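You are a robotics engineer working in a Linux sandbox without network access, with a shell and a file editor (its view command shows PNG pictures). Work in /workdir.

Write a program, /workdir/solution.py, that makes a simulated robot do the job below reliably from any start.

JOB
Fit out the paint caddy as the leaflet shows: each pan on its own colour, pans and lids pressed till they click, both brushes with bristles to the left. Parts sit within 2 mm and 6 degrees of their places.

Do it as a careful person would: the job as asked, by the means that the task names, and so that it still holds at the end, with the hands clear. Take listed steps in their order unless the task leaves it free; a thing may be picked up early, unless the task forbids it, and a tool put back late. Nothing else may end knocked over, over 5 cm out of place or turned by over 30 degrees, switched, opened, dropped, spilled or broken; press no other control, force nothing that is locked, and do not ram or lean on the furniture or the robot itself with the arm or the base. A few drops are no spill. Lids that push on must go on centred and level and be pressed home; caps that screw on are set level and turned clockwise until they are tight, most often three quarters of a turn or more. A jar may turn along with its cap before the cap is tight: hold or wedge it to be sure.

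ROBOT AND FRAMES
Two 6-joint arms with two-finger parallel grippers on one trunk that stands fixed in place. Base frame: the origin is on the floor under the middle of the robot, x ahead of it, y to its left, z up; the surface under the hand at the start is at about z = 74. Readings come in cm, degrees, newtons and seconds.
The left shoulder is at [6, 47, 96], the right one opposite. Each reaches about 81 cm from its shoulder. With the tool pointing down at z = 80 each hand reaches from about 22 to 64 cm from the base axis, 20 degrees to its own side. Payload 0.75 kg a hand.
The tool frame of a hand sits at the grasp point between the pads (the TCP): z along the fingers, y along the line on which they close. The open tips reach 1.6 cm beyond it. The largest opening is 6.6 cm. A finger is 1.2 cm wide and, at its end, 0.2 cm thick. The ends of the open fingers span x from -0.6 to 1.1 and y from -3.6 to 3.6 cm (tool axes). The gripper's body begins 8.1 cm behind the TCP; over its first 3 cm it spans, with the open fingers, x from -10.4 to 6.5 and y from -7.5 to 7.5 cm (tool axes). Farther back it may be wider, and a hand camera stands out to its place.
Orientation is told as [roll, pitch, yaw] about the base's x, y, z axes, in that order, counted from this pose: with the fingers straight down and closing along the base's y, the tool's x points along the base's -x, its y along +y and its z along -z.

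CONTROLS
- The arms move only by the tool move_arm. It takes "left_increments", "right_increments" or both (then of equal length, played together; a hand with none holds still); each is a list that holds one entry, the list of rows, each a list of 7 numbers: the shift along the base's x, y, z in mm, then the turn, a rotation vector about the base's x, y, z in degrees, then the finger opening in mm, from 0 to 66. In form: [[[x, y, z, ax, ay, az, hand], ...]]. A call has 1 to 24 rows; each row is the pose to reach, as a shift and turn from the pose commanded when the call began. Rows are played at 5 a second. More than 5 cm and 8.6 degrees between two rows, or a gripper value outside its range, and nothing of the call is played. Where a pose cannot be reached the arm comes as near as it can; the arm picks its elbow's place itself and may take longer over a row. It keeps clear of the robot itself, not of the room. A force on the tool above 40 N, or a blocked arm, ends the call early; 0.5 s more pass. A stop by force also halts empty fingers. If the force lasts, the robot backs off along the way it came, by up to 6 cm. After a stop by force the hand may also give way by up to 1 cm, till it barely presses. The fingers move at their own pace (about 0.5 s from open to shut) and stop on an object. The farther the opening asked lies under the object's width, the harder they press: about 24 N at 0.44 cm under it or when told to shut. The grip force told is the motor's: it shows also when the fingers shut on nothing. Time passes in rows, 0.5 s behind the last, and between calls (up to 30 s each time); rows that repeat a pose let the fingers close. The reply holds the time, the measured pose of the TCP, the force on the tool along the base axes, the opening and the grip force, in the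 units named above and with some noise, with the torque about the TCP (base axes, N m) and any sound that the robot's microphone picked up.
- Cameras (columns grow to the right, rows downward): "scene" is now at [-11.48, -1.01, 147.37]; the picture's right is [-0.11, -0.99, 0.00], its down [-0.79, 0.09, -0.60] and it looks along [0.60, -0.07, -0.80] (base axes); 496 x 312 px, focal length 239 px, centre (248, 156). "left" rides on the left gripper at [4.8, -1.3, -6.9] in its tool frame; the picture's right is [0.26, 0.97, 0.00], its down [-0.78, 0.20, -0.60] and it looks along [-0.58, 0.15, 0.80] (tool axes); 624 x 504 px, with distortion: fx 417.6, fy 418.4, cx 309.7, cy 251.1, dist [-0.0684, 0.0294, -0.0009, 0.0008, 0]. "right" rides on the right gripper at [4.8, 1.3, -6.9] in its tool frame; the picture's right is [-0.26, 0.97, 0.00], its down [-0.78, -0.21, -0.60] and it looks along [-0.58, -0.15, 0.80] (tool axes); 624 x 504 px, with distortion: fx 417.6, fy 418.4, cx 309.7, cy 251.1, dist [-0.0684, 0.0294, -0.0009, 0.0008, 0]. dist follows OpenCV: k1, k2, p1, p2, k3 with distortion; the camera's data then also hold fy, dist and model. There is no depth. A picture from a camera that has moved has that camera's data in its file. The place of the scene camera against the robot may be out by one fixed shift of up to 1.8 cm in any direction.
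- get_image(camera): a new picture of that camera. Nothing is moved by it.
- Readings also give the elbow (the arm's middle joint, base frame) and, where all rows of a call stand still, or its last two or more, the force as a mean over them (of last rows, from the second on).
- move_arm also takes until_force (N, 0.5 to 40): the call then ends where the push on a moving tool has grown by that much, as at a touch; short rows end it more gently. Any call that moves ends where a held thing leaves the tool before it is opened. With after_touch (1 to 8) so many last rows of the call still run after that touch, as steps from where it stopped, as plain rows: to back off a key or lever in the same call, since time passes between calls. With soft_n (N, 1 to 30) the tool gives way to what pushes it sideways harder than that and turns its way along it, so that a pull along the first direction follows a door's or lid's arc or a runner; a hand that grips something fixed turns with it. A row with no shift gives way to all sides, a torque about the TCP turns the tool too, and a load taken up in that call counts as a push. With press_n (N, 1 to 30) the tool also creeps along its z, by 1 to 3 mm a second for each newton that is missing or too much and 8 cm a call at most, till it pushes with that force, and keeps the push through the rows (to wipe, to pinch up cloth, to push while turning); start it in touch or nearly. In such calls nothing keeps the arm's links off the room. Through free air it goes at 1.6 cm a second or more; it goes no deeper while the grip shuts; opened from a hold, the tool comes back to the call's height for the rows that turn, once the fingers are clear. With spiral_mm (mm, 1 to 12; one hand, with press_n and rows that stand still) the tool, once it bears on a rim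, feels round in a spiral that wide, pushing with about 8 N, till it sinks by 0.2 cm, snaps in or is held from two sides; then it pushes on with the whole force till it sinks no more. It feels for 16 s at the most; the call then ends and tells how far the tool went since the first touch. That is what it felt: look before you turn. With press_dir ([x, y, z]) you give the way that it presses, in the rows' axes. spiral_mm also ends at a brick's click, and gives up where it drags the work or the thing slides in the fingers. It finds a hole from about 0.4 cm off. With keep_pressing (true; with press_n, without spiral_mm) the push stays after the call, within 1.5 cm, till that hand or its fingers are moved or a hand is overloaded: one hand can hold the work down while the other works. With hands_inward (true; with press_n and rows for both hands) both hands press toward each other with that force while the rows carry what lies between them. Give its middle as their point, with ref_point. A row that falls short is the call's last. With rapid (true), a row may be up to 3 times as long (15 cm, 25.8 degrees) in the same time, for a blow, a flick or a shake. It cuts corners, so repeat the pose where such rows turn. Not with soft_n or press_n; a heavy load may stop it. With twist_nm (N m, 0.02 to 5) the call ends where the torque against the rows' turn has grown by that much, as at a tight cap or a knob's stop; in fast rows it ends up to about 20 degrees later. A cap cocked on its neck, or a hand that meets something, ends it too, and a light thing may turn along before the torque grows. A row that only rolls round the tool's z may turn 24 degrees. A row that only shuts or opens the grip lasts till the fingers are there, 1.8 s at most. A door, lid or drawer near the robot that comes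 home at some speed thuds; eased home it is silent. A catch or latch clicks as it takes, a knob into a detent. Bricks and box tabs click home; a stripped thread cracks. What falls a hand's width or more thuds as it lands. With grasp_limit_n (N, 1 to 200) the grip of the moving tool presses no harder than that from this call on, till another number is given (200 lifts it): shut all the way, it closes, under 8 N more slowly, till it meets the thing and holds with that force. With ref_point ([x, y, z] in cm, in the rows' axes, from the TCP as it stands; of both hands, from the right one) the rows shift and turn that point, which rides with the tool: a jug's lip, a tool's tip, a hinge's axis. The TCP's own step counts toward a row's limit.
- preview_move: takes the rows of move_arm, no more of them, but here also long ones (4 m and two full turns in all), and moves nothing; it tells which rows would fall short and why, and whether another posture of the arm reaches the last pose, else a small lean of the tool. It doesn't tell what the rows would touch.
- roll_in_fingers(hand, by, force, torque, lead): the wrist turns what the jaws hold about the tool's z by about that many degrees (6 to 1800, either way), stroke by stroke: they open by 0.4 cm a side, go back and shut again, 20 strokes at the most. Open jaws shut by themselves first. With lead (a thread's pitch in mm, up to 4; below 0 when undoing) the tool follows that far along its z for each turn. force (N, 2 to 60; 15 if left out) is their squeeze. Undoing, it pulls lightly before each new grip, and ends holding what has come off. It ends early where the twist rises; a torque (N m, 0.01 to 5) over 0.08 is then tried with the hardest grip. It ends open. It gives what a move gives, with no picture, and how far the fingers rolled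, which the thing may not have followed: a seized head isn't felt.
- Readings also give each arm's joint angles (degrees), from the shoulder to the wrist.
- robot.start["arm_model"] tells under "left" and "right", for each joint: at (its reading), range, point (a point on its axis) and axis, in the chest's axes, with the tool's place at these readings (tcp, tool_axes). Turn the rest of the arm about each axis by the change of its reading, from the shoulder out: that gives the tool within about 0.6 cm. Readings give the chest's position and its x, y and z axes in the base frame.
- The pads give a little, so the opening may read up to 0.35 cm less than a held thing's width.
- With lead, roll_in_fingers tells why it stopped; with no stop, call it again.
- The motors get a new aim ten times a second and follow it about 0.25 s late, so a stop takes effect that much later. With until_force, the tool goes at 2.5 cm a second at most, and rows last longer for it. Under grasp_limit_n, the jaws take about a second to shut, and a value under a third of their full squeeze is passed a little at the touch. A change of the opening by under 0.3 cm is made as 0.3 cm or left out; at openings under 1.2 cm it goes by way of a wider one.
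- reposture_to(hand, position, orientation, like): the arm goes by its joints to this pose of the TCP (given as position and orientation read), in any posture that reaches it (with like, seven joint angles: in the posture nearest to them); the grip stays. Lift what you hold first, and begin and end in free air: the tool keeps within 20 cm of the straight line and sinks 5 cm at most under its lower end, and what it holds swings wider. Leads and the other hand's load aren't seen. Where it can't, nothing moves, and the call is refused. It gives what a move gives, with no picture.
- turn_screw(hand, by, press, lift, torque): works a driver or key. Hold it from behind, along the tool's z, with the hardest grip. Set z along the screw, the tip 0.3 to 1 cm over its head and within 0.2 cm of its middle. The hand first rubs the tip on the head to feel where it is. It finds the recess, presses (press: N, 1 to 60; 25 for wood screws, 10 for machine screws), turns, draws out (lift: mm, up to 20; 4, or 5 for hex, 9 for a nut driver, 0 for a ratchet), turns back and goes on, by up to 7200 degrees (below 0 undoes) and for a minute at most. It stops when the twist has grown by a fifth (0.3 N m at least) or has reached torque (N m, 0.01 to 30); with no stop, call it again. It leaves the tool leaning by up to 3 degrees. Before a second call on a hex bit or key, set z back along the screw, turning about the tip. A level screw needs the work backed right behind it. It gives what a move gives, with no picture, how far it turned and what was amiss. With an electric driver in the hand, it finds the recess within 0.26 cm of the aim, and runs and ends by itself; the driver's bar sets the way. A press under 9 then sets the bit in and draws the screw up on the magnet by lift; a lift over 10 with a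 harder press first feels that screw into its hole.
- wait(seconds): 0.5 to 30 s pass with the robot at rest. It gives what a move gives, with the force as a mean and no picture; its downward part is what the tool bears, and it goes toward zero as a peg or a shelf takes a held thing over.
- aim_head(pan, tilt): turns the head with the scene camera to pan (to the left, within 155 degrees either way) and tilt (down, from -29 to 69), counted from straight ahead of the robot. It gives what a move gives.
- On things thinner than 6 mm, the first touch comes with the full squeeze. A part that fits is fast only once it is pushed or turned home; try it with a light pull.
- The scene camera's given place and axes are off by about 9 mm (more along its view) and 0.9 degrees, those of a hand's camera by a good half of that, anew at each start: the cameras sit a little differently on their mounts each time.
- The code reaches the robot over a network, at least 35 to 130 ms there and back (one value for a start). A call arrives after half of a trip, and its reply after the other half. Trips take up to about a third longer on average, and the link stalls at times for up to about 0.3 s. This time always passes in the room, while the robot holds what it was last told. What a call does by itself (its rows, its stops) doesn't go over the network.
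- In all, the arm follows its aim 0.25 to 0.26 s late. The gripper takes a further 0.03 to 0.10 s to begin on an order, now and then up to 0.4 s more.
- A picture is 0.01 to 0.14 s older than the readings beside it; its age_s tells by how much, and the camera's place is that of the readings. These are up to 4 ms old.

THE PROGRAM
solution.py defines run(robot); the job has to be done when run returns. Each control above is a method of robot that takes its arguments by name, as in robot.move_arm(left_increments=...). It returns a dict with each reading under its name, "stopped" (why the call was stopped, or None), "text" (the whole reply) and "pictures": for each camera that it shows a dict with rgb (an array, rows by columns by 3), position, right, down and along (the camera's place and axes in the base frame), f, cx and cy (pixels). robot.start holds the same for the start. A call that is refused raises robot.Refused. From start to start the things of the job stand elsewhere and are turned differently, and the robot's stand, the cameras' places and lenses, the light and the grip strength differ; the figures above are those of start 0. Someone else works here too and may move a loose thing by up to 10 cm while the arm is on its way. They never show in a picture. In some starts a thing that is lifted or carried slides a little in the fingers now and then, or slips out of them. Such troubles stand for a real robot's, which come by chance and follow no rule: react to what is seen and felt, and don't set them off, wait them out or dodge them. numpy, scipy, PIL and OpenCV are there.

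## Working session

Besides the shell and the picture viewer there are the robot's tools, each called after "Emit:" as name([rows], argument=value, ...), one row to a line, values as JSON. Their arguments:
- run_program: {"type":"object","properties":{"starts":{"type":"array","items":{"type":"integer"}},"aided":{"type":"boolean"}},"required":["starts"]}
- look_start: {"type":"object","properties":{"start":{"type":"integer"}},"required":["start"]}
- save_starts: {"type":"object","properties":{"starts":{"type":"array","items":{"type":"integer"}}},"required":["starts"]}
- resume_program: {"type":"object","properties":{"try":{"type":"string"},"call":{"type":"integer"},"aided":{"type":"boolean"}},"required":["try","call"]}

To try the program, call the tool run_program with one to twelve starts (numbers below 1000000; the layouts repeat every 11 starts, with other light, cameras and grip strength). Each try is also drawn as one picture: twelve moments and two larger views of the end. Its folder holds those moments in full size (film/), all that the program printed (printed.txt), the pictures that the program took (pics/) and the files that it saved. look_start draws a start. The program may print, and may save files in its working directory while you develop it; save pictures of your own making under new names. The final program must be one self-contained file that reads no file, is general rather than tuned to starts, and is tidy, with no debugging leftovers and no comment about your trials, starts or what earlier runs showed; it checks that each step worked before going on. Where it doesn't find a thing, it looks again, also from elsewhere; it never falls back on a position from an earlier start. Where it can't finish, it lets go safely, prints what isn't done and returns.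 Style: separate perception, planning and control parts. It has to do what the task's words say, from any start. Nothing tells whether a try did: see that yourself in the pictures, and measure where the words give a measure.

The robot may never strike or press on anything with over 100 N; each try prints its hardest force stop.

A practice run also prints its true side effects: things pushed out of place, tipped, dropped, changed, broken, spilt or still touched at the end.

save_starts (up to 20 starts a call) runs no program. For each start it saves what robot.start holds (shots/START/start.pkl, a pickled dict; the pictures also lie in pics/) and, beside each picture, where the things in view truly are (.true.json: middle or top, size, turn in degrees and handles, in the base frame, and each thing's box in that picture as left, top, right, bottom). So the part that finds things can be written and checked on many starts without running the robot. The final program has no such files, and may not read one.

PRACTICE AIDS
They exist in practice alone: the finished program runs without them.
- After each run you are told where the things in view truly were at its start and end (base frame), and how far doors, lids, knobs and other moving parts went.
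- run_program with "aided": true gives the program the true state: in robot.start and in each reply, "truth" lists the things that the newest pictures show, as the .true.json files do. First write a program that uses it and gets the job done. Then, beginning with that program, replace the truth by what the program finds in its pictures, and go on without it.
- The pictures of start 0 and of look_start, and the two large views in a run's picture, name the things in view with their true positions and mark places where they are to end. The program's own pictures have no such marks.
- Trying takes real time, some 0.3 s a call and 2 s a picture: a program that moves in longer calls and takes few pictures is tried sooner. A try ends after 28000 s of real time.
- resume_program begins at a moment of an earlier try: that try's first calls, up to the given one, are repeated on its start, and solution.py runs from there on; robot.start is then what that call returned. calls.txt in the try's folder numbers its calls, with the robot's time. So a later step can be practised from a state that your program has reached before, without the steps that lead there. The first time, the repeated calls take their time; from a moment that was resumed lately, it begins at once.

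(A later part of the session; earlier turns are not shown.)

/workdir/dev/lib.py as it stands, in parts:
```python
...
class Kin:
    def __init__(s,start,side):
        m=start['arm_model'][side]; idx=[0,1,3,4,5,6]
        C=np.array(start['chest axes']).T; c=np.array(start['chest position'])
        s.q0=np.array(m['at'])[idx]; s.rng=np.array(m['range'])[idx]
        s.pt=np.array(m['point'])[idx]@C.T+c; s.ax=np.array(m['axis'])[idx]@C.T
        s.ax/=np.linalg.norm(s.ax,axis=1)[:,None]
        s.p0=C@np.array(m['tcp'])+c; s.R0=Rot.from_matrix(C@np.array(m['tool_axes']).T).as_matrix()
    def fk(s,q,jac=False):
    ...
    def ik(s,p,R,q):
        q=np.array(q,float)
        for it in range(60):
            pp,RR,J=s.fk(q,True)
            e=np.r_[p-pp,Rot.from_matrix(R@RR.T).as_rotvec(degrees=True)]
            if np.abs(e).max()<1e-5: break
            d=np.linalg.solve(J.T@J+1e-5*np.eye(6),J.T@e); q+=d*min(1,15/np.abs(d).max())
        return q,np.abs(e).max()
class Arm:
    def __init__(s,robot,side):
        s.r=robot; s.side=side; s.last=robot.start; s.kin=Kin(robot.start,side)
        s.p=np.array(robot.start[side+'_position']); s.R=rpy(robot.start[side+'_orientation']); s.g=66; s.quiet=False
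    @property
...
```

View /workdir/tmp/a.png

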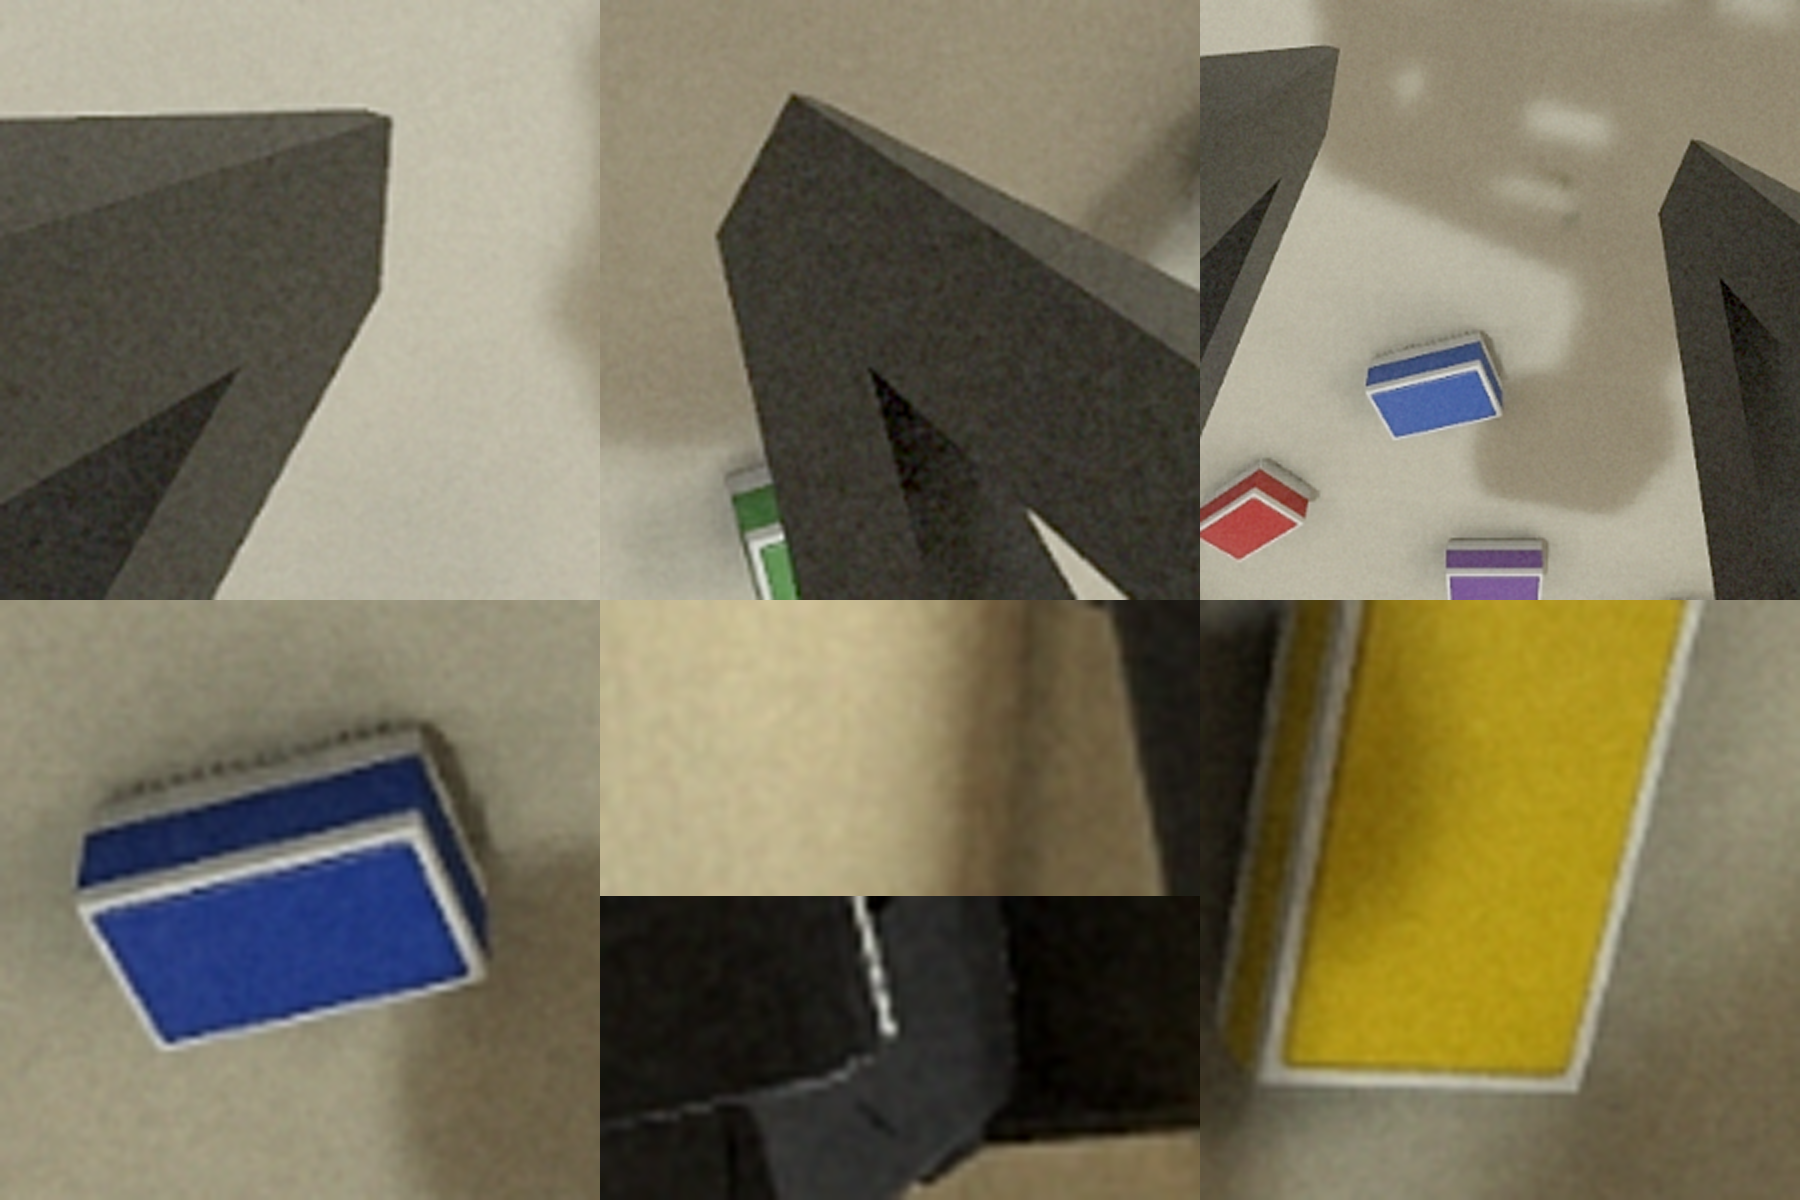

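```bash
cd /workdir; mkdir -p src; cat > src/a_head.py <<'E'
"""Fits out the paint caddy as its leaflet shows.

Parts of this file: geometry, shapes of the things, perception, arm control, planning, the job.
Lengths are in cm and angles in degrees; poses are 4 x 4 matrices.
"""
from dataclasses import dataclass

import cv2
import numpy as np
from scipy.optimize import least_squares
from scipy.spatial.transform import Rotation

# ======================================================================================
# Geometry
# ======================================================================================

UP = np.array([0.0, 0.0, 1.0])
TOOL_DOWN = np.diag([-1.0, 1.0, -1.0])


def turn(vector):
    return Rotation.from_rotvec(vector, degrees=True).as_matrix()


def turn_of(matrix):
    return Rotation.from_matrix(matrix[:3, :3]).as_rotvec(degrees=True)


def pose(position=(0, 0, 0), rotation=None):
    out = np.eye(4)
    out[:3, 3] = position
    if rotation is not None:
        out[:3, :3] = rotation
    return out


def flat_pose(x, y, z, yaw):
    return pose((x, y, z), turn([0, 0, yaw]))


def nudge(six):
    """The pose for a shift followed by a rotation vector."""
    return pose(six[:3], turn(six[3:]))


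def inverse(t):
    return pose(-t[:3, :3].T @ t[:3, 3], t[:3, :3].T)


def carry(t, points):
    return np.asarray(points, float) @ t[:3, :3].T + t[:3, 3]


def shifted(t, shift):
    return pose(t[:3, 3] + shift, t[:3, :3])


def gap(start, goal):
    """Shift and rotation vector from one pose to another, in the axes both are given in."""
    return np.r_[goal[:3, 3] - start[:3, 3], turn_of(goal[:3, :3] @ start[:3, :3].T)]


def advanced(t, six):
    return pose(t[:3, 3] + six[:3], turn(six[3:]) @ t[:3, :3])


def yaw_of(t):
    return np.degrees(np.arctan2(t[1, 0], t[0, 0]))


def tilt_of(t):
    return np.degrees(np.arccos(np.clip(t[2, 2], -1, 1)))


def wrapped(angle, period=360.0):
    return (angle + period / 2) % period - period / 2


def unit(v):
    return v / (np.linalg.norm(v, axis=-1, keepdims=True) + 1e-12)


def heading(angle):
    angle = np.radians(angle)
    return np.stack([np.cos(angle), np.sin(angle), 0 * angle], -1)


def box_corners(low, high):
    return np.array([(x, y, z) for x in (low[0], high[0]) for y in (low[1], high[1]) for z in (low[2], high[2])])


E
cat > src/b_shapes.py <<'E'
# ======================================================================================
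# Shapes of the things
# ======================================================================================

TABLE_Z = 74.0
BOARD = np.array([15.6, 9.25])          # half sizes; the caddy's frame lies in its top face
BOARD_THICK = 1.6
RECESS = 0.5                            # depth of slots and wells
SLOT = np.array([1.04, 1.63])
LABEL = np.array([0.81, 1.39])
WELL_RADIUS = 2.04
PAN = np.array([1.0, 1.6])
PAN_HEIGHT = 1.55
PAINT = np.array([0.88, 1.48])
PAN_BAND = (0.55, 1.35)
COLOURS = ["white", "yellow", "orange", "red", "pink", "purple", "blue", "teal", "green", "gold", "brown", "black"]
SLOTS = {name: np.array([-13.3 + 2.9 * (i % 6), 5.95 if i < 6 else -0.05]) for i, name in enumerate(COLOURS)}
WELLS = {"dish": [(6.4, -1.75), (12.2, -1.75)], "cup": [(6.4, 5.75), (12.2, 5.75)]}

# Colours as they show when the table top shows as "table".
PALETTE = dict(
    table=(170, 170, 170), wood=(112, 72, 52), wall=(62, 40, 30), floor=(150, 152, 160), rim=(190, 195, 210),
    white=(190, 190, 205), yellow=(190, 160, 30), orange=(190, 100, 35), red=(155, 25, 36), pink=(185, 105, 145),
    purple=(70, 32, 115), blue=(36, 62, 170), teal=(36, 128, 145), green=(55, 120, 52), gold=(145, 120, 58),
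    brown=(85, 52, 44), black=(30, 31, 35), finger=(35, 36, 40))
DARK_LEVEL = 15.0


def tone(colour):
    return np.log(np.asarray(PALETTE[colour] if isinstance(colour, str) else colour, np.float32) + DARK_LEVEL)


@dataclass
class Edges:
    """Points on a thing's edges, with the way along and across each and the step in tone across it."""
    points: np.ndarray
    along: np.ndarray
    across: np.ndarray
    step: np.ndarray

    def where(self, keep):
        return Edges(self.points[keep], self.along[keep], self.across[keep], self.step[keep])

    def moved(self, t):
        return Edges(carry(t, self.points), self.along @ t[:3, :3].T, self.across @ t[:3, :3].T, self.step)

    def facing(self, eye):
        """How far the eye stands out to the outer side of each level edge, for each cm of its height."""
        sight = eye - self.points
        return (sight * self.across).sum(1) / np.maximum(sight[:, 2], 0.1)


def joined(parts):
    return Edges(*(np.concatenate([getattr(p, name) for p in parts]) for name in ("points", "along", "across", "step")))


def make_edges(points, along, across, inner, outer):
    points = np.asarray(points, float)
    return Edges(points, *(np.broadcast_to(np.asarray(v, float), points.shape)
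                           for v in (along, across, tone(outer) - tone(inner))))


def line_edges(start, end, across, inner, outer, spacing):
    start, end = np.array(start, float), np.array(end, float)
    count = max(2, int(np.linalg.norm(end - start) / spacing) + 1)
    return make_edges(np.linspace(start, end, count), unit(end - start), across, inner, outer)


def rectangle_edges(middle, half, z, inner, outer, spacing=0.3, corner=0.15):
    sides = []
    for out in np.array([(1, 0, 0), (-1, 0, 0), (0, 1, 0), (0, -1, 0)], float):
        centre = np.r_[middle, z] + out * np.r_[half, 0]
        run = np.cross(UP, out) * np.r_[half - corner, 0]
        sides.append(line_edges(centre - run, centre + run, out, inner, outer, spacing))
    return joined(sides)


def circle_edges(middle, radius, z, inner, outer, count=48):
    out = heading(np.arange(count) * 360.0 / count)
    return make_edges(np.r_[middle, z] + radius * out, np.cross(UP, out), out, inner, outer)


def hidden_by_boxes(points, eye, boxes):
    """Which lines of sight from the points to the eye pass through one of the (low, high) boxes."""
    hidden = np.zeros(len(points), bool)
    sight = eye - points + 1e-9
    for low, high in boxes:
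        a, b = (np.asarray(low) - points) / sight, (np.asarray(high) - points) / sight
        enter, leave = np.minimum(a, b).max(1), np.maximum(a, b).min(1)
        hidden |= (enter < leave) & (leave > 0) & (enter < 1)
    return hidden


def grid(middle, half, z, count):
    x, y = np.meshgrid(np.linspace(-half[0], half[0], count[0]), np.linspace(-half[1], half[1], count[1]))
    return np.c_[x.ravel() + middle[0], y.ravel() + middle[1], np.full(x.size, z)]


def pan_edges(colour, eye):
    """The borders of a pan's paint and of the band round its sides; its frame lies in its underside."""
    parts = [rectangle_edges((0, 0), PAINT, PAN_HEIGHT, colour, "rim", 0.2)]
    for z, way, other in ((PAN_BAND[0], -1, "floor"), (PAN_BAND[1], 1, "rim")):
        ring = rectangle_edges((0, 0), PAN, z, colour, other, 0.2)
        ring = ring.where(ring.facing(eye) > 0.25)
        parts.append(Edges(ring.points, ring.along, ring.across * 0 + way * UP, ring.step))
    return joined(parts)


def caddy_edges(eye, seated=(), boxes=()):
    """The caddy's edges that show from the eye, with the pans that are seated and boxes round other things on it."""
    rim = rectangle_edges((0, 0), BOARD, 0, "wood", "table", 0.5, 0.3)
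    foot = rectangle_edges((0, 0), BOARD, -BOARD_THICK, "wall", "table", 0.7, 0.3)
    parts = [rim.where(rim.facing(eye) < -0.03), foot.where(foot.facing(eye) > 0.2)]
    for colour, middle in SLOTS.items():
        if colour in seated:
            continue
        floor = [rectangle_edges(middle, SLOT, -RECESS, "floor", "wall")]
        if colour != "white":
            floor.append(rectangle_edges(middle, LABEL, -RECESS, colour, "floor", corner=0.3))
        floor = joined(floor)
        passing = floor.points + (eye - floor.points) * RECESS / (eye[2] + RECESS)
        parts.append(floor.where((np.abs(passing[:, :2] - middle) - SLOT).max(1) < -0.08))
        near = rectangle_edges(middle, SLOT, 0, "floor", "wood")
        far = rectangle_edges(middle, SLOT, 0, "wall", "wood")
        over_label = rectangle_edges(middle, SLOT, 0, colour, "wood", corner=0.6)
        slant = near.facing(eye) * RECESS
        parts += [near.where((slant > 0.01) & (slant < 0.14)), far.where(slant < -0.15)]
        if colour not in ("brown", "orange"):
            parts.append(over_label.where(over_label.facing(eye) * RECESS > 0.3))
    for middle in WELLS["dish"] + WELLS["cup"]:
        lip = circle_edges(middle, WELL_RADIUS, 0, "wall", "wood")
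        bottom = circle_edges(middle, WELL_RADIUS, -RECESS, "wood", "wall")
        parts += [lip.where(lip.facing(eye) < -0.25), bottom.where(bottom.facing(eye) < -0.25)]
    pans = {colour: (np.r_[SLOTS[colour] - PAN - 0.08, 0], np.r_[SLOTS[colour] + PAN + 0.08, PAN_HEIGHT - RECESS + 0.05])
            for colour in seated}
    edges = joined(parts)
    parts = [edges.where(~hidden_by_boxes(edges.points, eye, list(pans.values()) + list(boxes)))]
    for colour in seated:
        if colour != "white":
            top = rectangle_edges(SLOTS[colour], PAINT, PAN_HEIGHT - RECESS, colour, "rim")
            parts.append(top.where(~hidden_by_boxes(top.points, eye, boxes)))
    return joined(parts)


def caddy_patches(seated=()):
    """Points inside the caddy's coloured areas and round it, and their tones."""
    patches = [(grid(SLOTS[c], LABEL * 0.6, PAN_HEIGHT - RECESS if c in seated else -RECESS, (3, 4)), c) for c in COLOURS]
    patches += [(grid((-6, y), (8.5, 0), 0, (20, 1)), "wood") for y in (2.95, -3.0)]
    patches += [(grid((9.3, 0), (5.5, 8), 0, (6, 8)), "wood"),
                (rectangle_edges((0, 0), BOARD - 0.5, 0, "wood", "wood", 1.0).points, "wood"),
                (rectangle_edges((0, 0), BOARD + 1.0, -BOARD_THICK / 2, "wood", "wood", 1.0).points, "table")]
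    return coloured(patches)


def coloured(patches):
    return (np.concatenate([points for points, _ in patches]),
            np.concatenate([np.tile(tone(colour), (len(points), 1)) for points, colour in patches]))


def finger_hulls(opening):
    """Convex bodies, in the tool's frame, that hold the fingers."""
    blade = [(x, y, 1.6) for x in (-0.6, 0.6) for y in (0, 0.2)] + \
            [(x, y, -4.6) for x in (-1.7, 2.5) for y in (0, 1.75)]
    root = box_corners((-1.7, 0, -6.0), (3.0, 2.0, -4.0))
    return [(np.array(body) + (0, opening / 2, 0)) * (1, side, 1) for side in (-1, 1) for body in (blade, root)]


E
cat > src/c_view.py <<'E'
# ======================================================================================
# Perception: pictures, and fitting a shape to one
# ======================================================================================

def table_colour(rgb):
    """The colour of the lit table top in a picture that shows much of it."""
    pixels = cv2.resize(rgb, None, fx=0.25, fy=0.25, interpolation=cv2.INTER_AREA).reshape(-1, 3).astype(float)
    red, green, blue = pixels.T + 1
    pale = pixels[(red / green < 1.4) & (green / blue < 1.55) & (green / blue > 1.0) & (green > 60)]
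    if len(pale) < 200:
        return None
    low, high = np.percentile(pale[:, 1], [45, 85])
    return np.median(pale[(pale[:, 1] >= low) & (pale[:, 1] <= high)], axis=0)


def chroma(tones):
    return tones - tones.mean(-1, keepdims=True)


class View:
    """One picture, with its colours evened out by the table's, and the camera's lens and pose."""

    def __init__(self, picture, white):
        self.rgb = picture["rgb"].astype(np.float32) * (np.float32(PALETTE["table"]) / np.float32(white))
        self.smooth = cv2.GaussianBlur(self.rgb, (0, 0), 0.8)
        axes = np.array([picture["right"], picture["down"], picture["along"]], float).T
        self.pose = pose(picture["position"], Rotation.from_matrix(axes).as_matrix())
        self.focal = np.array([picture["f"], picture.get("fy", picture["f"])], float)
        self.centre = np.array([picture["cx"], picture["cy"]], float) - 0.5
        self.dist = np.array(picture.get("dist", np.zeros(5)), float)
        self.clear = np.zeros(self.rgb.shape[:2], np.uint8)
        self.clear[3:-3, 3:-3] = 1

    @property
    def eye(self):
        return self.pose[:3, 3]

    def project(self, points):
        local = (np.asarray(points, float) - self.eye) @ self.pose[:3, :3]
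        depth = np.maximum(local[..., 2], 0.05)
        x, y = local[..., 0] / depth, local[..., 1] / depth
        r2 = np.minimum(x * x + y * y, 1.5)
        k1, k2, p1, p2, k3 = self.dist
        gain = 1 + r2 * (k1 + r2 * (k2 + r2 * k3))
        x0, y0 = np.clip(x, -1.2, 1.2), np.clip(y, -1.2, 1.2)
        bent = np.stack([x * gain + 2 * p1 * x0 * y0 + p2 * (r2 + 2 * x0 * x0),
                         y * gain + p1 * (r2 + 2 * y0 * y0) + 2 * p2 * x0 * y0], -1)
        return bent * self.focal + self.centre

    def rays(self, pixels):
        lens = np.array([[self.focal[0], 0, self.centre[0]], [0, self.focal[1], self.centre[1]], [0, 0, 1]])
        flat = cv2.undistortPoints(np.asarray(pixels, float).reshape(-1, 1, 2), lens, self.dist).reshape(-1, 2)
        return unit(np.c_[flat, np.ones(len(flat))] @ self.pose[:3, :3].T)

    def on_level(self, pixels, z):
        rays = self.rays(pixels)
        return self.eye + rays * ((z - self.eye[2]) / np.minimum(rays[:, 2], -1e-3))[:, None]

    def blank(self, corners, margin=7):
        """Leaves out the part of the picture that a convex body covers."""
        corners = np.asarray(corners, float)
        share = np.linspace(0, 1, 6)[:, None, None, None]
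        points = (corners[None, :, None] * share + corners[None, None] * (1 - share)).reshape(-1, 3)
        points = points[(points - self.eye) @ self.pose[:3, 2] > 0.4]
        if len(points) > 2:
            hull = cv2.convexHull(self.project(points).round().astype(np.int32))
            cv2.fillConvexPoly(self.clear, hull, 0)
            cv2.polylines(self.clear, [hull], True, 0, 2 * margin + 1)

    def sample(self, image, pixels, how=cv2.INTER_LINEAR):
        pixels = np.asarray(pixels, np.float32)
        table = pixels.reshape(-1, pixels.shape[-2], 2)
        values = cv2.remap(image, table[..., 0], table[..., 1], how, borderMode=cv2.BORDER_CONSTANT)
        return values.reshape(pixels.shape[:-1] + image.shape[2:])

    def shows(self, pixels):
        return self.sample(self.clear, pixels, cv2.INTER_NEAREST) > 0


@dataclass
class Fit:
    """A thing's pose in one picture, the share and number of its edge points that agree, and the pose's spread."""
    pose: np.ndarray
    share: float = 0.0
    count: int = 0
    spread: np.ndarray = None


def edge_lines(view, edges):
    """Where the edge points fall in the picture, and the way across the edge there."""
    pixels = view.project(edges.points)
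    along = unit(view.project(edges.points + 0.01 * edges.along) - pixels)
    normal = np.c_[along[:, 1], -along[:, 0]]
    outward = view.project(edges.points + 0.01 * edges.across) - pixels
    return pixels, normal * np.sign((normal * outward).sum(1) + 1e-12)[:, None]


def find_edges(view, edges, pixels, normal, reach):
    """Looks across each edge for its step in tone. Gives how far off it lies, and whether there is one."""
    offsets = np.arange(-reach - 2, reach + 2.1, 0.5)
    profile = view.sample(view.smooth, pixels[:, None] + offsets[None, :, None] * normal[:, None]) + DARK_LEVEL
    level = profile.mean(1, keepdims=True)
    level = 0.5 * (level + level.mean(2, keepdims=True))
    size = np.linalg.norm(edges.step, axis=1)
    signal = (profile / level * unit(edges.step)[:, None]).sum(2)
    rise, offsets = signal[:, 5:] - signal[:, :-5], (offsets[5:] + offsets[:-5]) / 2
    inner = rise[:, 1:-1]
    peaks = np.where((inner >= rise[:, :-2]) & (inner >= rise[:, 2:]), inner, 0)
    merit = np.minimum(peaks, 0.7 * size[:, None]) * (1 - 0.45 * (offsets[1:-1] / (reach + 1)) ** 2) + 0.05 * peaks
    row, best = np.arange(len(pixels)), merit.argmax(1) + 1
    before, top, after = rise[row, best - 1], rise[row, best], rise[row, best + 1]
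    offset = offsets[best] + 0.25 * np.clip((before - after) / np.minimum(before - 2 * top + after, -1e-6), -1, 1)
    return offset, peaks[row, best - 1] > np.maximum(0.2 * size, 0.05)


def fit_edges(view, shape, start, prior, reaches=(8, 6, 4, 3, 2), anchor=None):
    """Moves a shape, from the start pose on, till its edges lie on the picture's.

    shape(eye) gives the edges that show from a point in the thing's own frame. The prior tells how far
    (cm along and degrees about the base's axes) the pose may lie from the anchor, or else from the start.
    """
    anchor = start if anchor is None else anchor
    current, weight = start, np.diag(1 / np.asarray(prior, float) ** 2)
    fit = Fit(start)
    for reach in reaches:
        own = shape(carry(inverse(current), view.eye))
        if len(own.points):
            own = own.where(view.shows(view.project(carry(current, own.points))))
        if len(own.points) < 8:
            return Fit(start)
        pixels, normal = edge_lines(view, own.moved(current))
        offset, found = find_edges(view, own, pixels, normal, reach)
        target = pixels + offset[:, None] * normal
        for _ in range(4):
            points = carry(current, own.points)
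            pixels = view.project(points)
            miss = ((target - pixels) * normal).sum(1)
            slope = np.stack([((view.project(points + 0.01 * axis) - pixels) * normal).sum(1) * 100 for axis in np.eye(3)], 1)
            jacobian = np.c_[slope, np.cross(points - current[:3, 3], slope) * np.pi / 180]
            trust = found / (1 + (miss / (0.25 * reach)) ** 2) ** 2
            information = (jacobian.T * trust) @ jacobian + weight
            current = advanced(current, np.linalg.solve(
                information, (jacobian.T * trust) @ miss + weight @ gap(current, anchor)))
        agree = found & (np.abs(miss) < 1.2)
        fit = Fit(current, agree.mean(), int(agree.sum()), np.sqrt(np.diag(np.linalg.inv(information))))
    return fit


def match_patches(view, patches, start, span, spins=(0,), scales=(1,), stride=3):
    """The pose, within span pixels of the start, at which a thing's coloured patches suit the picture best."""
    points, wanted = patches
    small = cv2.resize(view.rgb, None, fx=1 / stride, fy=1 / stride, interpolation=cv2.INTER_AREA)
    clear = cv2.resize(view.clear, small.shape[1::-1], interpolation=cv2.INTER_NEAREST) > 0
    seen = np.log(small + DARK_LEVEL)
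    kinds, which = np.unique(wanted, axis=0, return_inverse=True)
    steps = int(np.ceil(span / stride))
    gains = np.zeros((len(kinds), seen.shape[0] + 4 * steps + 2, seen.shape[1] + 4 * steps + 2), np.float32)
    pad = 2 * steps + 1
    for k, kind in enumerate(kinds):
        darker = (seen - kind).mean(2)
        off = np.linalg.norm(chroma(seen - kind), axis=2) + 0.4 * np.maximum(np.abs(darker + 0.25) - 0.5, 0)
        gains[k, pad:-pad, pad:-pad] = np.where(clear, np.clip(1 - off / (0.2 + 0.25 * np.linalg.norm(chroma(kind))), -0.6, 1), 0)
    best = (-np.inf, start)
    for spin in spins:
        for scale in scales:
            trial = pose(view.eye + (start[:3, 3] - view.eye) * scale, turn([0, 0, spin]) @ start[:3, :3])
            cells = ((view.project(carry(trial, points)) + 0.5) / stride).astype(int) + pad
            inside = ((cells >= steps) & (cells < np.array(gains.shape[:0:-1]) - steps)).all(1)
            score = np.zeros((2 * steps + 1, 2 * steps + 1), np.float32)
            for (x, y), k in zip(cells[inside], which.ravel()[inside]):
                score += gains[k, y - steps:y + steps + 1, x - steps:x + steps + 1]
            if inside.any() and score.max() > best[0]:
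                shift = (np.array(np.unravel_index(score.argmax(), score.shape))[::-1] - steps) * stride
                middle = view.project(carry(trial, points[inside]).mean(0))
                old, new = view.rays([middle, middle + shift])
                swing = turn(np.degrees(np.cross(old, new)))
                best = (score.max(), pose(view.eye + swing @ (trial[:3, 3] - view.eye), swing @ trial[:3, :3]))
    return best[1], best[0]


E
cat > build.sh <<'E'
#!/bin/bash
cd /workdir; cat src/[a-z]_*.py > dev/core.py
E
chmod +x build.sh; ./build.sh
cat > dev/dbg.py <<'E'
from core import *
import pickle
np.set_printoptions(precision=2,suppress=True,linewidth=220)
def draw(view,shape,T,k=1.5,crop=None,col=(0,255,0),im=None):
    if im is None:
        im=np.clip(view.rgb,0,255).astype(np.uint8).copy(); im[view.clear==0]=im[view.clear==0]//2+np.uint8([0,0,50])
        im=cv2.resize(im,None,fx=k,fy=k,interpolation=cv2.INTER_CUBIC)[:,:,::-1].copy()
    if shape is not None:
        e=shape(carry(inverse(T),view.eye)).moved(T)
        if len(e.points):
            px,n=edge_lines(view,e); off,ok=find_edges(view,e,px,n,2); sh=view.shows(px)
            for p,o,f,s in zip(px,off,ok,sh):
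                if np.abs(p).max()<5000: cv2.circle(im,tuple((((p+.5)*k-.5)*16).round().astype(int)),16,(255,255,0) if not s else col if f and abs(o)<1.2 else (0,0,255),-1,cv2.LINE_AA,4)
    return im
def sheet(ims,cols,name='tmp/a.png'):
    ims=list(ims)
    h=max(i.shape[0] for i in ims); w=max(i.shape[1] for i in ims)
    ims=[cv2.copyMakeBorder(i,0,h-i.shape[0],0,w-i.shape[1],0) for i in ims]
    while len(ims)%cols: ims.append(ims[0]*0)
    cv2.imwrite('/workdir/'+name,np.vstack([np.hstack(ims[i:i+cols]) for i in range(0,len(ims),cols)]))
def toolpose(o,side): return pose(o[side+'_position'],Rotation.from_euler('xyz',o[side+'_orientation'],degrees=True).as_matrix()@TOOL_DOWN)
E
cat > tmp/an5.py <<'E'
import sys,time; sys.path.insert(0,'/workdir/dev')
from dbg import *
log=pickle.load(open('runs/008_start9/log.pkl','rb'))
W={s:table_colour(log[0][2]['pictures'][s]['rgb']) for s in('left','right')}; print(W)
T0=flat_pose(43.9,-6.1,75.6,5); out=[]; ims=[]; k=0
for n,kw,o in log[1:]:
    if n=='move_arm': last=o
    if n=='get_image':
        k+=1
        if k<=7: continue
        s=kw['camera']; v=View(o['pictures'][s],W[s]); tp=toolpose(last,s)
        for h in finger_hulls(last[s+'_grip_width']): v.blank(carry(tp,h),22)
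        t=time.time()
        T,sc=match_patches(v,caddy_patches(),T0,70,(-4,0,4),(.93,1,1.07)); t1=time.time()-t
        f=fit_edges(v,caddy_edges,T,[2,2,2,5,5,5],(12,9,7,5,4,3,2))
        true=T0@inverse(f.pose)@v.pose
        print(k,s,round(sc),f.count,round(f.share,2),gap(v.pose,true),np.array(last[s+'_joint angles'])[[0,1,3,4,5,6]],(inverse(tp)@v.pose)[:3,3],round(t1,2),round(time.time()-t,2))
        out.append((s,last,v.pose,true,f)); ims.append(draw(v,caddy_edges,f.pose,1))
pickle.dump(out,open('tmp/poses9.pkl','wb'))
sheet([ims[i] for i in (0,3,7,12,25,33)],3)
E
python3 tmp/an5.py
```

```text
{'left': array([173., 167., 140.]), 'right': array([190., 183., 154.])}
8 left 137 581 0.91 [-0.29 -1.18 -0.05 -0.72 -1.75 -2.83] [ 60.2  17.8 107.7 -14.2  41.   -4.9] [ 4.87 -1.23 -6.98] 0.05 0.18
9 left 192 649 0.92 [-0.47 -1.22 -0.11 -0.33 -2.15 -2.32] [ 58.   26.1  87.9  -9.1  56.  -31.9] [ 4.85 -1.24 -7.02] 0.04 0.18
10 left 138 751 0.89 [-0.4  -0.69  0.1  -1.46 -1.19 -3.38] [ 71.7  20.5 116.9 -22.6  20.2  70.2] [ 4.8  -1.19 -7.  ] 0.04 0.18
11 left 193 755 0.96 [-0.28 -0.34 -0.07 -1.41 -2.43 -2.04] [72.7 47.3 54.8 -9.9 73.1 97.3] [ 4.76 -1.23 -6.98] 0.04 0.17
12 left 158 654 0.95 [-0.03 -0.67 -0.32 -0.73 -2.49 -1.73] [58.5 52.  51.1  0.1 73.3 47.1] [ 4.84 -1.2  -6.98] 0.04 0.18
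13 left 168 640 0.93 [-0.28 -0.66 -0.05 -1.71 -1.79 -2.35] [ 81.7  32.4  77.5 -11.1  64.6  64.6] [ 4.78 -1.18 -6.94] 0.04 0.18
14 left 233 596 0.97 [-0.15 -0.85 -0.6  -0.78 -2.47 -1.11] [61.8 36.4 61.7  9.9 87.7 20.6] [ 4.88 -1.22 -6.95] 0.04 0.18
15 left 159 467 0.93 [-0.17 -1.   -0.03 -0.75 -2.07 -2.47] [ 62.2   8.  116.    1.7  41.3  -5.9] [ 4.91 -1.27 -6.99] 0.04 0.17
16 left 169 675 0.96 [-0.45 -0.24 -0.2  -0.98 -2.68 -2.09] [62.  39.7 81.2  9.8 30.6 87.3] [ 4.76 -1.25 -7.01] 0.04 0.17
17 left 198 619 0.97 [-0.1  -0.81 -0.27 -1.23 -2.08 -2.05] [70.4 23.4 88.7  2.5 62.6 30.9] [ 4.87 -1.22 -6.99] 0.04 0.17
18 left 198 762 0.97 [-0.2  -0.48 -0.08 -1.18 -2.39 -2.05] [ 69.1  50.9  49.6 -12.2  76.3  82.2] [ 4.78 -1.21 -6.97] 0.04 0.17
19 left 138 414 0.92 [-0.15 -0.87 -0.03 -0.02 -2.4  -2.16] [ 51.3  11.1 119.9  27.5  30.6 -40.9] [ 4.88 -1.27 -7.01] 0.04 0.16
20 left 120 351 0.87 [-0.58 -1.17 -0.11  0.58 -2.45 -1.45] [ 42.5  52.5  44.    4.4  78.4 -63.1] [ 4.83 -1.23 -7.  ] 0.04 0.16
21 left 185 633 0.92 [-0.12 -0.97 -0.05 -0.47 -2.24 -2.38] [55.3 22.5 96.7  0.4 42.6  3.3] [ 4.82 -1.23 -7.  ] 0.04 0.17
22 left 125 632 0.92 [-0.97 -0.89  0.02  0.93 -2.72 -1.19] [  39.6   51.8   47.3   14.3   67.1 -113.1] [ 4.8  -1.28 -7.  ] 0.04 0.17
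23 left 196 782 0.95 [-0.25 -0.27 -0.29 -1.29 -2.61 -1.43] [69.4 58.4 34.7 -1.4 86.9 95.6] [ 4.77 -1.22 -6.99] 0.04 0.18
24 left 153 580 0.89 [-0.91 -1.16  0.05 -0.07 -2.33 -2.39] [ 54.6  32.   91.9   1.3  35.4 -78.9] [ 4.83 -1.3  -6.99] 0.04 0.17
25 left 160 418 0.95 [-0.2  -1.02 -0.29 -0.81 -2.03 -2.29] [63.7 29.  87.9 -1.  61.8 -1.1] [ 4.85 -1.27 -7.  ] 0.04 0.16
26 left 125 547 0.91 [-0.13 -0.96  0.03  0.73 -2.3  -2.15] [ 36.7  14.9 107.6  14.2  45.6 -57.7] [ 4.85 -1.27 -6.99] 0.04 0.16
27 left 140 431 0.87 [-0.46 -1.14 -0.09  0.57 -2.38 -1.71] [ 42.   41.6  62.5   6.3  70.7 -63.2] [ 4.85 -1.23 -6.99] 0.04 0.16
28 left 142 427 0.88 [-0.68 -1.21 -0.27 -0.48 -2.16 -2.02] [ 63.1  47.1  60.4  -4.7  74.8 -40.1] [ 4.89 -1.27 -6.96] 0.04 0.16
29 left 158 585 0.93 [-0.21 -0.6  -0.19 -1.28 -2.27 -1.96] [70.2 52.4 51.5 -5.6 71.1 65.8] [ 4.77 -1.2  -6.96] 0.04 0.17
30 right 131 521 0.88 [-0.25  1.69 -1.19 -1.74 -2.19  3.91] [ 40.7   1.8 128.3  10.1  29.2 -88.5] [ 4.79  1.21 -6.99] 0.04 0.16
31 right 190 868 0.93 [ 0.42  0.73 -1.49  1.08 -2.29  3.94] [ 81.4  14.6 105.  -10.4  53.7  79.9] [ 4.74  1.28 -6.95] 0.04 0.17
32 right 197 773 0.94 [ 0.11  0.28 -1.71  0.66 -3.1   3.15] [ 72.3  37.5  67.4  -3.3  68.8 100.5] [ 4.74  1.34 -6.99] 0.04 0.17
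33 right 119 503 0.92 [-0.13  0.09 -1.87  0.27 -3.16  3.39] [59.7 41.  73.6  4.8 62.5 97. ] [ 4.74  1.26 -6.94] 0.04 0.17
34 right 209 660 0.97 [-0.05  0.14 -2.    0.5  -3.    2.76] [60.1 35.8 66.5  7.4 81.7 79.7] [ 4.74  1.28 -6.99] 0.04 0.17
35 right 128 524 0.9 [-0.33  1.47 -1.27 -1.78 -1.98  3.57] [ 30.3  14.3 109.2  17.4  49.9 -85. ] [ 4.83  1.25 -6.88] 0.04 0.17
36 right 181 580 0.93 [ 0.27  1.16 -1.65 -0.32 -1.92  3.66] [ 52.8  17.7  99.4  -0.2  59.1 -12.3] [ 4.76  1.25 -6.98] 0.04 0.16
37 right 62 294 0.88 [-0.53  1.34 -1.49 -1.53 -1.99  3.02] [ 46.2  51.   52.7  -2.9  73.4 -73.9] [ 4.79  1.2  -6.97] 0.03 0.15
38 right 147 619 0.95 [-0.61  1.57 -1.21 -2.05 -2.43  3.54] [  36.9   12.   111.2   16.3   40.2 -111. ] [ 4.81  1.23 -6.96] 0.04 0.16
39 right 93 457 0.88 [-0.53  1.4  -1.43 -1.52 -1.94  3.65] [ 36.2  35.9  82.7  10.7  58.9 -85.4] [ 4.8   1.22 -6.98] 0.04 0.16
40 right 214 814 0.97 [ 0.04  0.7  -1.39  0.84 -2.9   3.99] [ 81.5  16.4 107.6 -20.7  34.1 122.1] [ 4.73  1.33 -6.94] 0.04 0.17
41 right 77 240 0.91 [-0.39  1.23 -1.73 -0.53 -1.75  3.67] [ 54.3  34.8  85.2   1.8  66.4 -45.5] [ 4.8   1.21 -7.  ] 0.04 0.16
42 right 188 572 0.97 [ 0.11  1.1  -1.62 -0.62 -1.58  3.38] [ 53.1  17.5  93.9  -6.8  72.6 -26.5] [ 4.82  1.22 -6.98] 0.04 0.17
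43 right 148 750 0.96 [ 0.4   0.78 -1.48  0.22 -2.54  4.2 ] [ 58.9  26.  103.9  -6.2  32.5  61.2] [ 4.75  1.26 -6.95] 0.04 0.17
44 right 135 515 0.93 [-0.33  1.5  -1.28 -2.09 -1.95  3.45] [ 30.3  25.9  92.1   9.5  50.6 -88.2] [ 4.81  1.22 -6.96] 0.04 0.17
45 right 78 430 0.9 [-0.47  1.72 -1.11 -2.22 -2.22  3.91] [  33.9   14.7  125.2   43.8   22.1 -128.6] [ 4.8   1.26 -6.94] 0.04 0.17
46 right 69 208 0.43 [ 0.24  0.55 -1.41  2.2  -0.13  5.62] [ 56.9  31.8  94.1  -7.9  39.6 -49.2] [ 4.77  1.15 -6.98] 0.03 0.16
47 right 124 535 0.9 [ 0.23  0.39 -1.85  0.82 -2.44  3.52] [68.7 38.6 76.2  0.1 66.9 64.8] [ 4.73  1.28 -6.99] 0.04 0.17
48 right 65 421 0.91 [-0.95  1.22 -1.48 -1.48 -2.12  2.75] [ 42.7  56.7  40.4   7.6  86.1 -93.4] [ 4.79  1.22 -6.99] 0.04 0.17
49 right 103 641 0.95 [-1.06  1.02 -1.39 -1.97 -2.4   2.74] [  39.    49.5   47.6    4.3   82.3 -123.3] [ 4.83  1.25 -6.96] 0.04 0.17
50 right 128 391 0.82 [-0.4   1.08 -1.64 -0.89 -1.72  3.21] [ 54.4  24.9  84.5  -8.6  77.8 -57.4] [ 4.83  1.26 -6.98] 0.04 0.17
51 right 143 411 0.97 [ 0.19  1.14 -1.59 -0.91 -1.67  3.54] [ 45.9  31.5  81.6  -4.7  65.8 -27.4] [ 4.68  1.19 -6.97] 0.04 0.16
```

View /workdir/tmp/a.png

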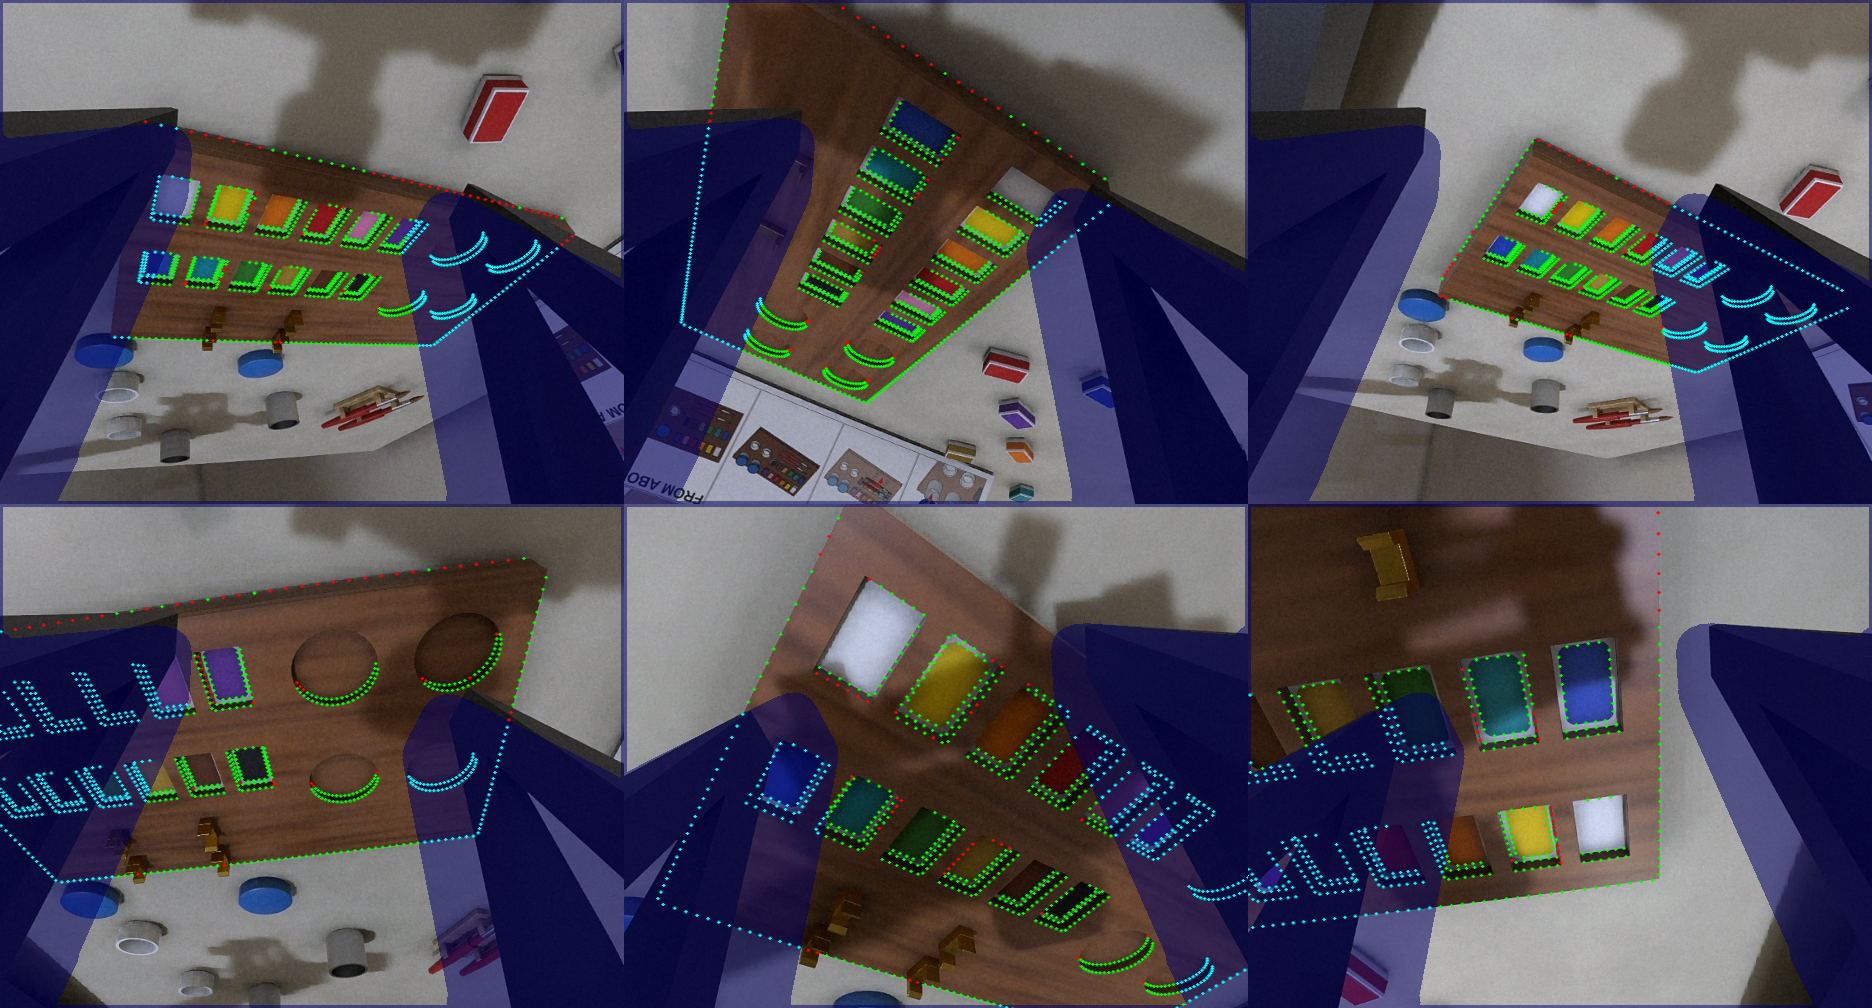

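```bash
cd /workdir; cat > tmp/an6.py <<'E'
import sys,time; sys.path.insert(0,'/workdir/dev')
from dbg import *
from lib import Kin
log=pickle.load(open('runs/008_start9/log.pkl','rb'))
out=pickle.load(open('tmp/poses9.pkl','rb'))
for side in('left','right'):
    K=Kin(log[0][2],side); D=[]; qp=None
    for s,o,read,true,f in out:
        if s!=side: continue
        tp=toolpose(o,s); q=K.ik(tp[:3,3],tp[:3,:3],np.array(o[s+'_joint angles'])[[0,1,3,4,5,6]])[0]
        sg=np.sign(q-qp) if qp is not None else q*0; qp=q
        if f.share>.7: D.append((q,inverse(tp)@read,true,sg))
    print(side,'cam in tool',np.mean([d[1][:3,3] for d in D],0),np.std([d[1][:3,3] for d in D],0),np.std([turn_of(inverse(D[0][1])@d[1]) for d in D],0))
    M0=D[0][1]
    def grav(q):
        p,R,J=K.fk(q,True); z=R[:,2]
        # levers: height derivative of tool com, wrist and elbow
        Jc=J[:3]*180/np.pi+np.cross(J[3:].T,-z*11).T
        return Jc[2]/50
    def res(v,use):
        r=[]
        for q,M,true,sg in D:
            g=grav(q); dq=v[:6]+use[0]*v[18:24]*g+use[1]*v[24:30]*sg+use[2]*v[30:36]*np.tanh(g*200)
            T=nudge(v[12:18])@pose(*K.fk(q+dq))@(M if use[3] else M0)@nudge(v[6:12])
            e=gap(T,true); e[:3]=gap(T@inverse(M0),true@inverse(M0))[:3]; r.append(e*[10,10,10,3,3,3])
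        return np.r_[np.ravel(r),v[:6]/3,v[6:9]/.5,v[9:12]/.5,v[12:15]/.1,v[15:17]/.02,v[17]/.3,v[18:]/3]
    for use in((0,0,0,1),(1,0,0,1),(1,0,0,0),(1,1,0,1),(1,0,1,1),(1,1,1,1)):
        r=least_squares(res,np.zeros(36),args=(use,)); e=r.fun[:6*len(D)].reshape(-1,6)/[1,1,1,3,3,3]
        print(use,'rms',e.std(0),'\n   off',r.x[:6],'mount',r.x[6:12],'base',r.x[12:18],'\n   grav',r.x[18:24],'dir',r.x[24:30],'gsign',r.x[30:36])
E
python3 tmp/an6.py
```

```text
left cam in tool [ 4.83 -1.24 -6.99] [0.04 0.03 0.02] [0.05 0.1  0.08]
(0, 0, 0, 1) rms [0.21 0.22 0.25 0.03 0.04 0.04] 
   off [ 1.41  0.22 -0.16 -2.11 -1.78 -0.18] mount [-0.23  0.43  0.36  0.19 -0.27 -0.16] base [-0.05  0.02 -0.05 -0.   -0.    0.4 ] 
   grav [0. 0. 0. 0. 0. 0.] dir [0. 0. 0. 0. 0. 0.] gsign [0. 0. 0. 0. 0. 0.]
(1, 0, 0, 1) rms [0.19 0.21 0.24 0.04 0.04 0.04] 
   off [ 1.41  0.23 -0.23 -2.11 -1.79 -0.18] mount [-0.23  0.42  0.37  0.18 -0.27 -0.16] base [-0.05  0.02 -0.04 -0.   -0.    0.39] 
   grav [ 0.    0.02 -0.12 -1.   -0.58  0.  ] dir [0. 0. 0. 0. 0. 0.] gsign [0. 0. 0. 0. 0. 0.]
(1, 0, 0, 0) rms [0.23 0.17 0.23 0.06 0.06 0.09] 
   off [ 1.37 -0.08  0.09 -2.05 -1.75 -0.25] mount [-0.27  0.42  0.46  0.16 -0.26 -0.15] base [-0.05  0.02 -0.04 -0.   -0.    0.4 ] 
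   grav [ 0.   -0.13  0.22 -0.49 -0.67  0.  ] dir [0. 0. 0. 0. 0. 0.] gsign [0. 0. 0. 0. 0. 0.]
(1, 1, 0, 1) rms [0.19 0.21 0.22 0.04 0.03 0.04] 
   off [ 1.41  0.3  -0.24 -2.11 -1.78 -0.18] mount [-0.23  0.41  0.38  0.18 -0.27 -0.16] base [-0.05  0.02 -0.04 -0.   -0.    0.39] 
   grav [-0.    0.11 -0.15 -0.86 -0.52 -0.  ] dir [ 0.    0.02  0.   -0.01 -0.    0.01] gsign [0. 0. 0. 0. 0. 0.]
(1, 0, 1, 1) rms [0.19 0.19 0.25 0.04 0.04 0.04] 
   off [ 1.41  0.1  -0.09 -2.11 -1.8  -0.17] mount [-0.23  0.41  0.38  0.18 -0.27 -0.17] base [-0.05  0.02 -0.03 -0.   -0.    0.39] 
   grav [-0.    0.   -0.06 -0.39 -0.29  0.  ] dir [ 0.  0.  0. -0.  0.  0.] gsign [ 0.   -0.1   0.09 -0.03 -0.04  0.02]
(1, 1, 1, 1) rms [0.19 0.19 0.23 0.04 0.04 0.04] 
   off [ 1.41  0.14 -0.1  -2.11 -1.79 -0.17] mount [-0.23  0.41  0.39  0.18 -0.27 -0.16] base [-0.05  0.02 -0.03 -0.   -0.    0.38] 
   grav [ 0.    0.1  -0.08 -0.34 -0.25 -0.  ] dir [ 0.    0.02  0.   -0.01 -0.    0.  ] gsign [ 0.   -0.14  0.1  -0.03 -0.04  0.  ]
right cam in tool [ 4.78  1.25 -6.97] [0.04 0.04 0.03] [0.06 0.07 0.07]
(0, 0, 0, 1) rms [0.34 0.32 0.34 0.05 0.07 0.06] 
   off [ 1.35  0.34 -0.21 -2.6  -1.18 -1.4 ] mount [ 0.26 -0.22  1.58  0.2   0.53  0.31] base [-0.08  0.16 -0.07 -0.01 -0.01 -0.42] 
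   grav [0. 0. 0. 0. 0. 0.] dir [0. 0. 0. 0. 0. 0.] gsign [0. 0. 0. 0. 0. 0.]
(1, 0, 0, 1) rms [0.33 0.3  0.31 0.05 0.08 0.06] 
   off [ 1.37  0.53 -0.36 -2.6  -1.19 -1.41] mount [ 0.26 -0.22  1.59  0.2   0.53  0.31] base [-0.08  0.15 -0.05 -0.01 -0.01 -0.44] 
   grav [-0.    0.15 -0.15 -0.31 -0.89 -0.  ] dir [0. 0. 0. 0. 0. 0.] gsign [0. 0. 0. 0. 0. 0.]
(1, 0, 0, 0) rms [0.44 0.32 0.29 0.05 0.09 0.06] 
   off [ 1.31  0.47 -0.19 -2.57 -1.11 -1.45] mount [ 0.32 -0.26  1.61  0.25  0.52  0.31] base [-0.07  0.16 -0.05 -0.01 -0.01 -0.39] 
   grav [-0.    0.11  0.19  0.12 -0.56 -0.  ] dir [0. 0. 0. 0. 0. 0.] gsign [0. 0. 0. 0. 0. 0.]
(1, 1, 0, 1) rms [0.33 0.3  0.27 0.04 0.08 0.06] 
   off [ 1.37  0.57 -0.46 -2.6  -1.2  -1.39] mount [ 0.26 -0.22  1.58  0.2   0.53  0.31] base [-0.08  0.15 -0.04 -0.01 -0.01 -0.43] 
   grav [-0.    0.2  -0.4  -0.04 -0.63 -0.  ] dir [ 0.    0.02  0.   -0.01 -0.02  0.02] gsign [0. 0. 0. 0. 0. 0.]
(1, 0, 1, 1) rms [0.33 0.29 0.31 0.05 0.09 0.06] 
   off [ 1.37  0.26 -0.18 -2.6  -1.19 -1.41] mount [ 0.26 -0.23  1.59  0.2   0.53  0.31] base [-0.08  0.15 -0.04 -0.01 -0.01 -0.44] 
   grav [ 0.    0.14 -0.14 -0.21 -0.64 -0.  ] dir [ 0. -0.  0. -0. -0.  0.] gsign [ 0.   -0.26  0.18 -0.   -0.01 -0.06]
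(1, 1, 1, 1) rms [0.34 0.3  0.27 0.04 0.09 0.06] 
   off [ 1.37  0.29 -0.24 -2.6  -1.21 -1.39] mount [ 0.26 -0.22  1.58  0.2   0.53  0.31] base [-0.08  0.15 -0.04 -0.01 -0.01 -0.43] 
   grav [-0.    0.21 -0.41 -0.13 -0.54 -0.  ] dir [ 0.    0.02  0.   -0.01 -0.02  0.02] gsign [ 0.   -0.29  0.24  0.   -0.01 -0.05]
```

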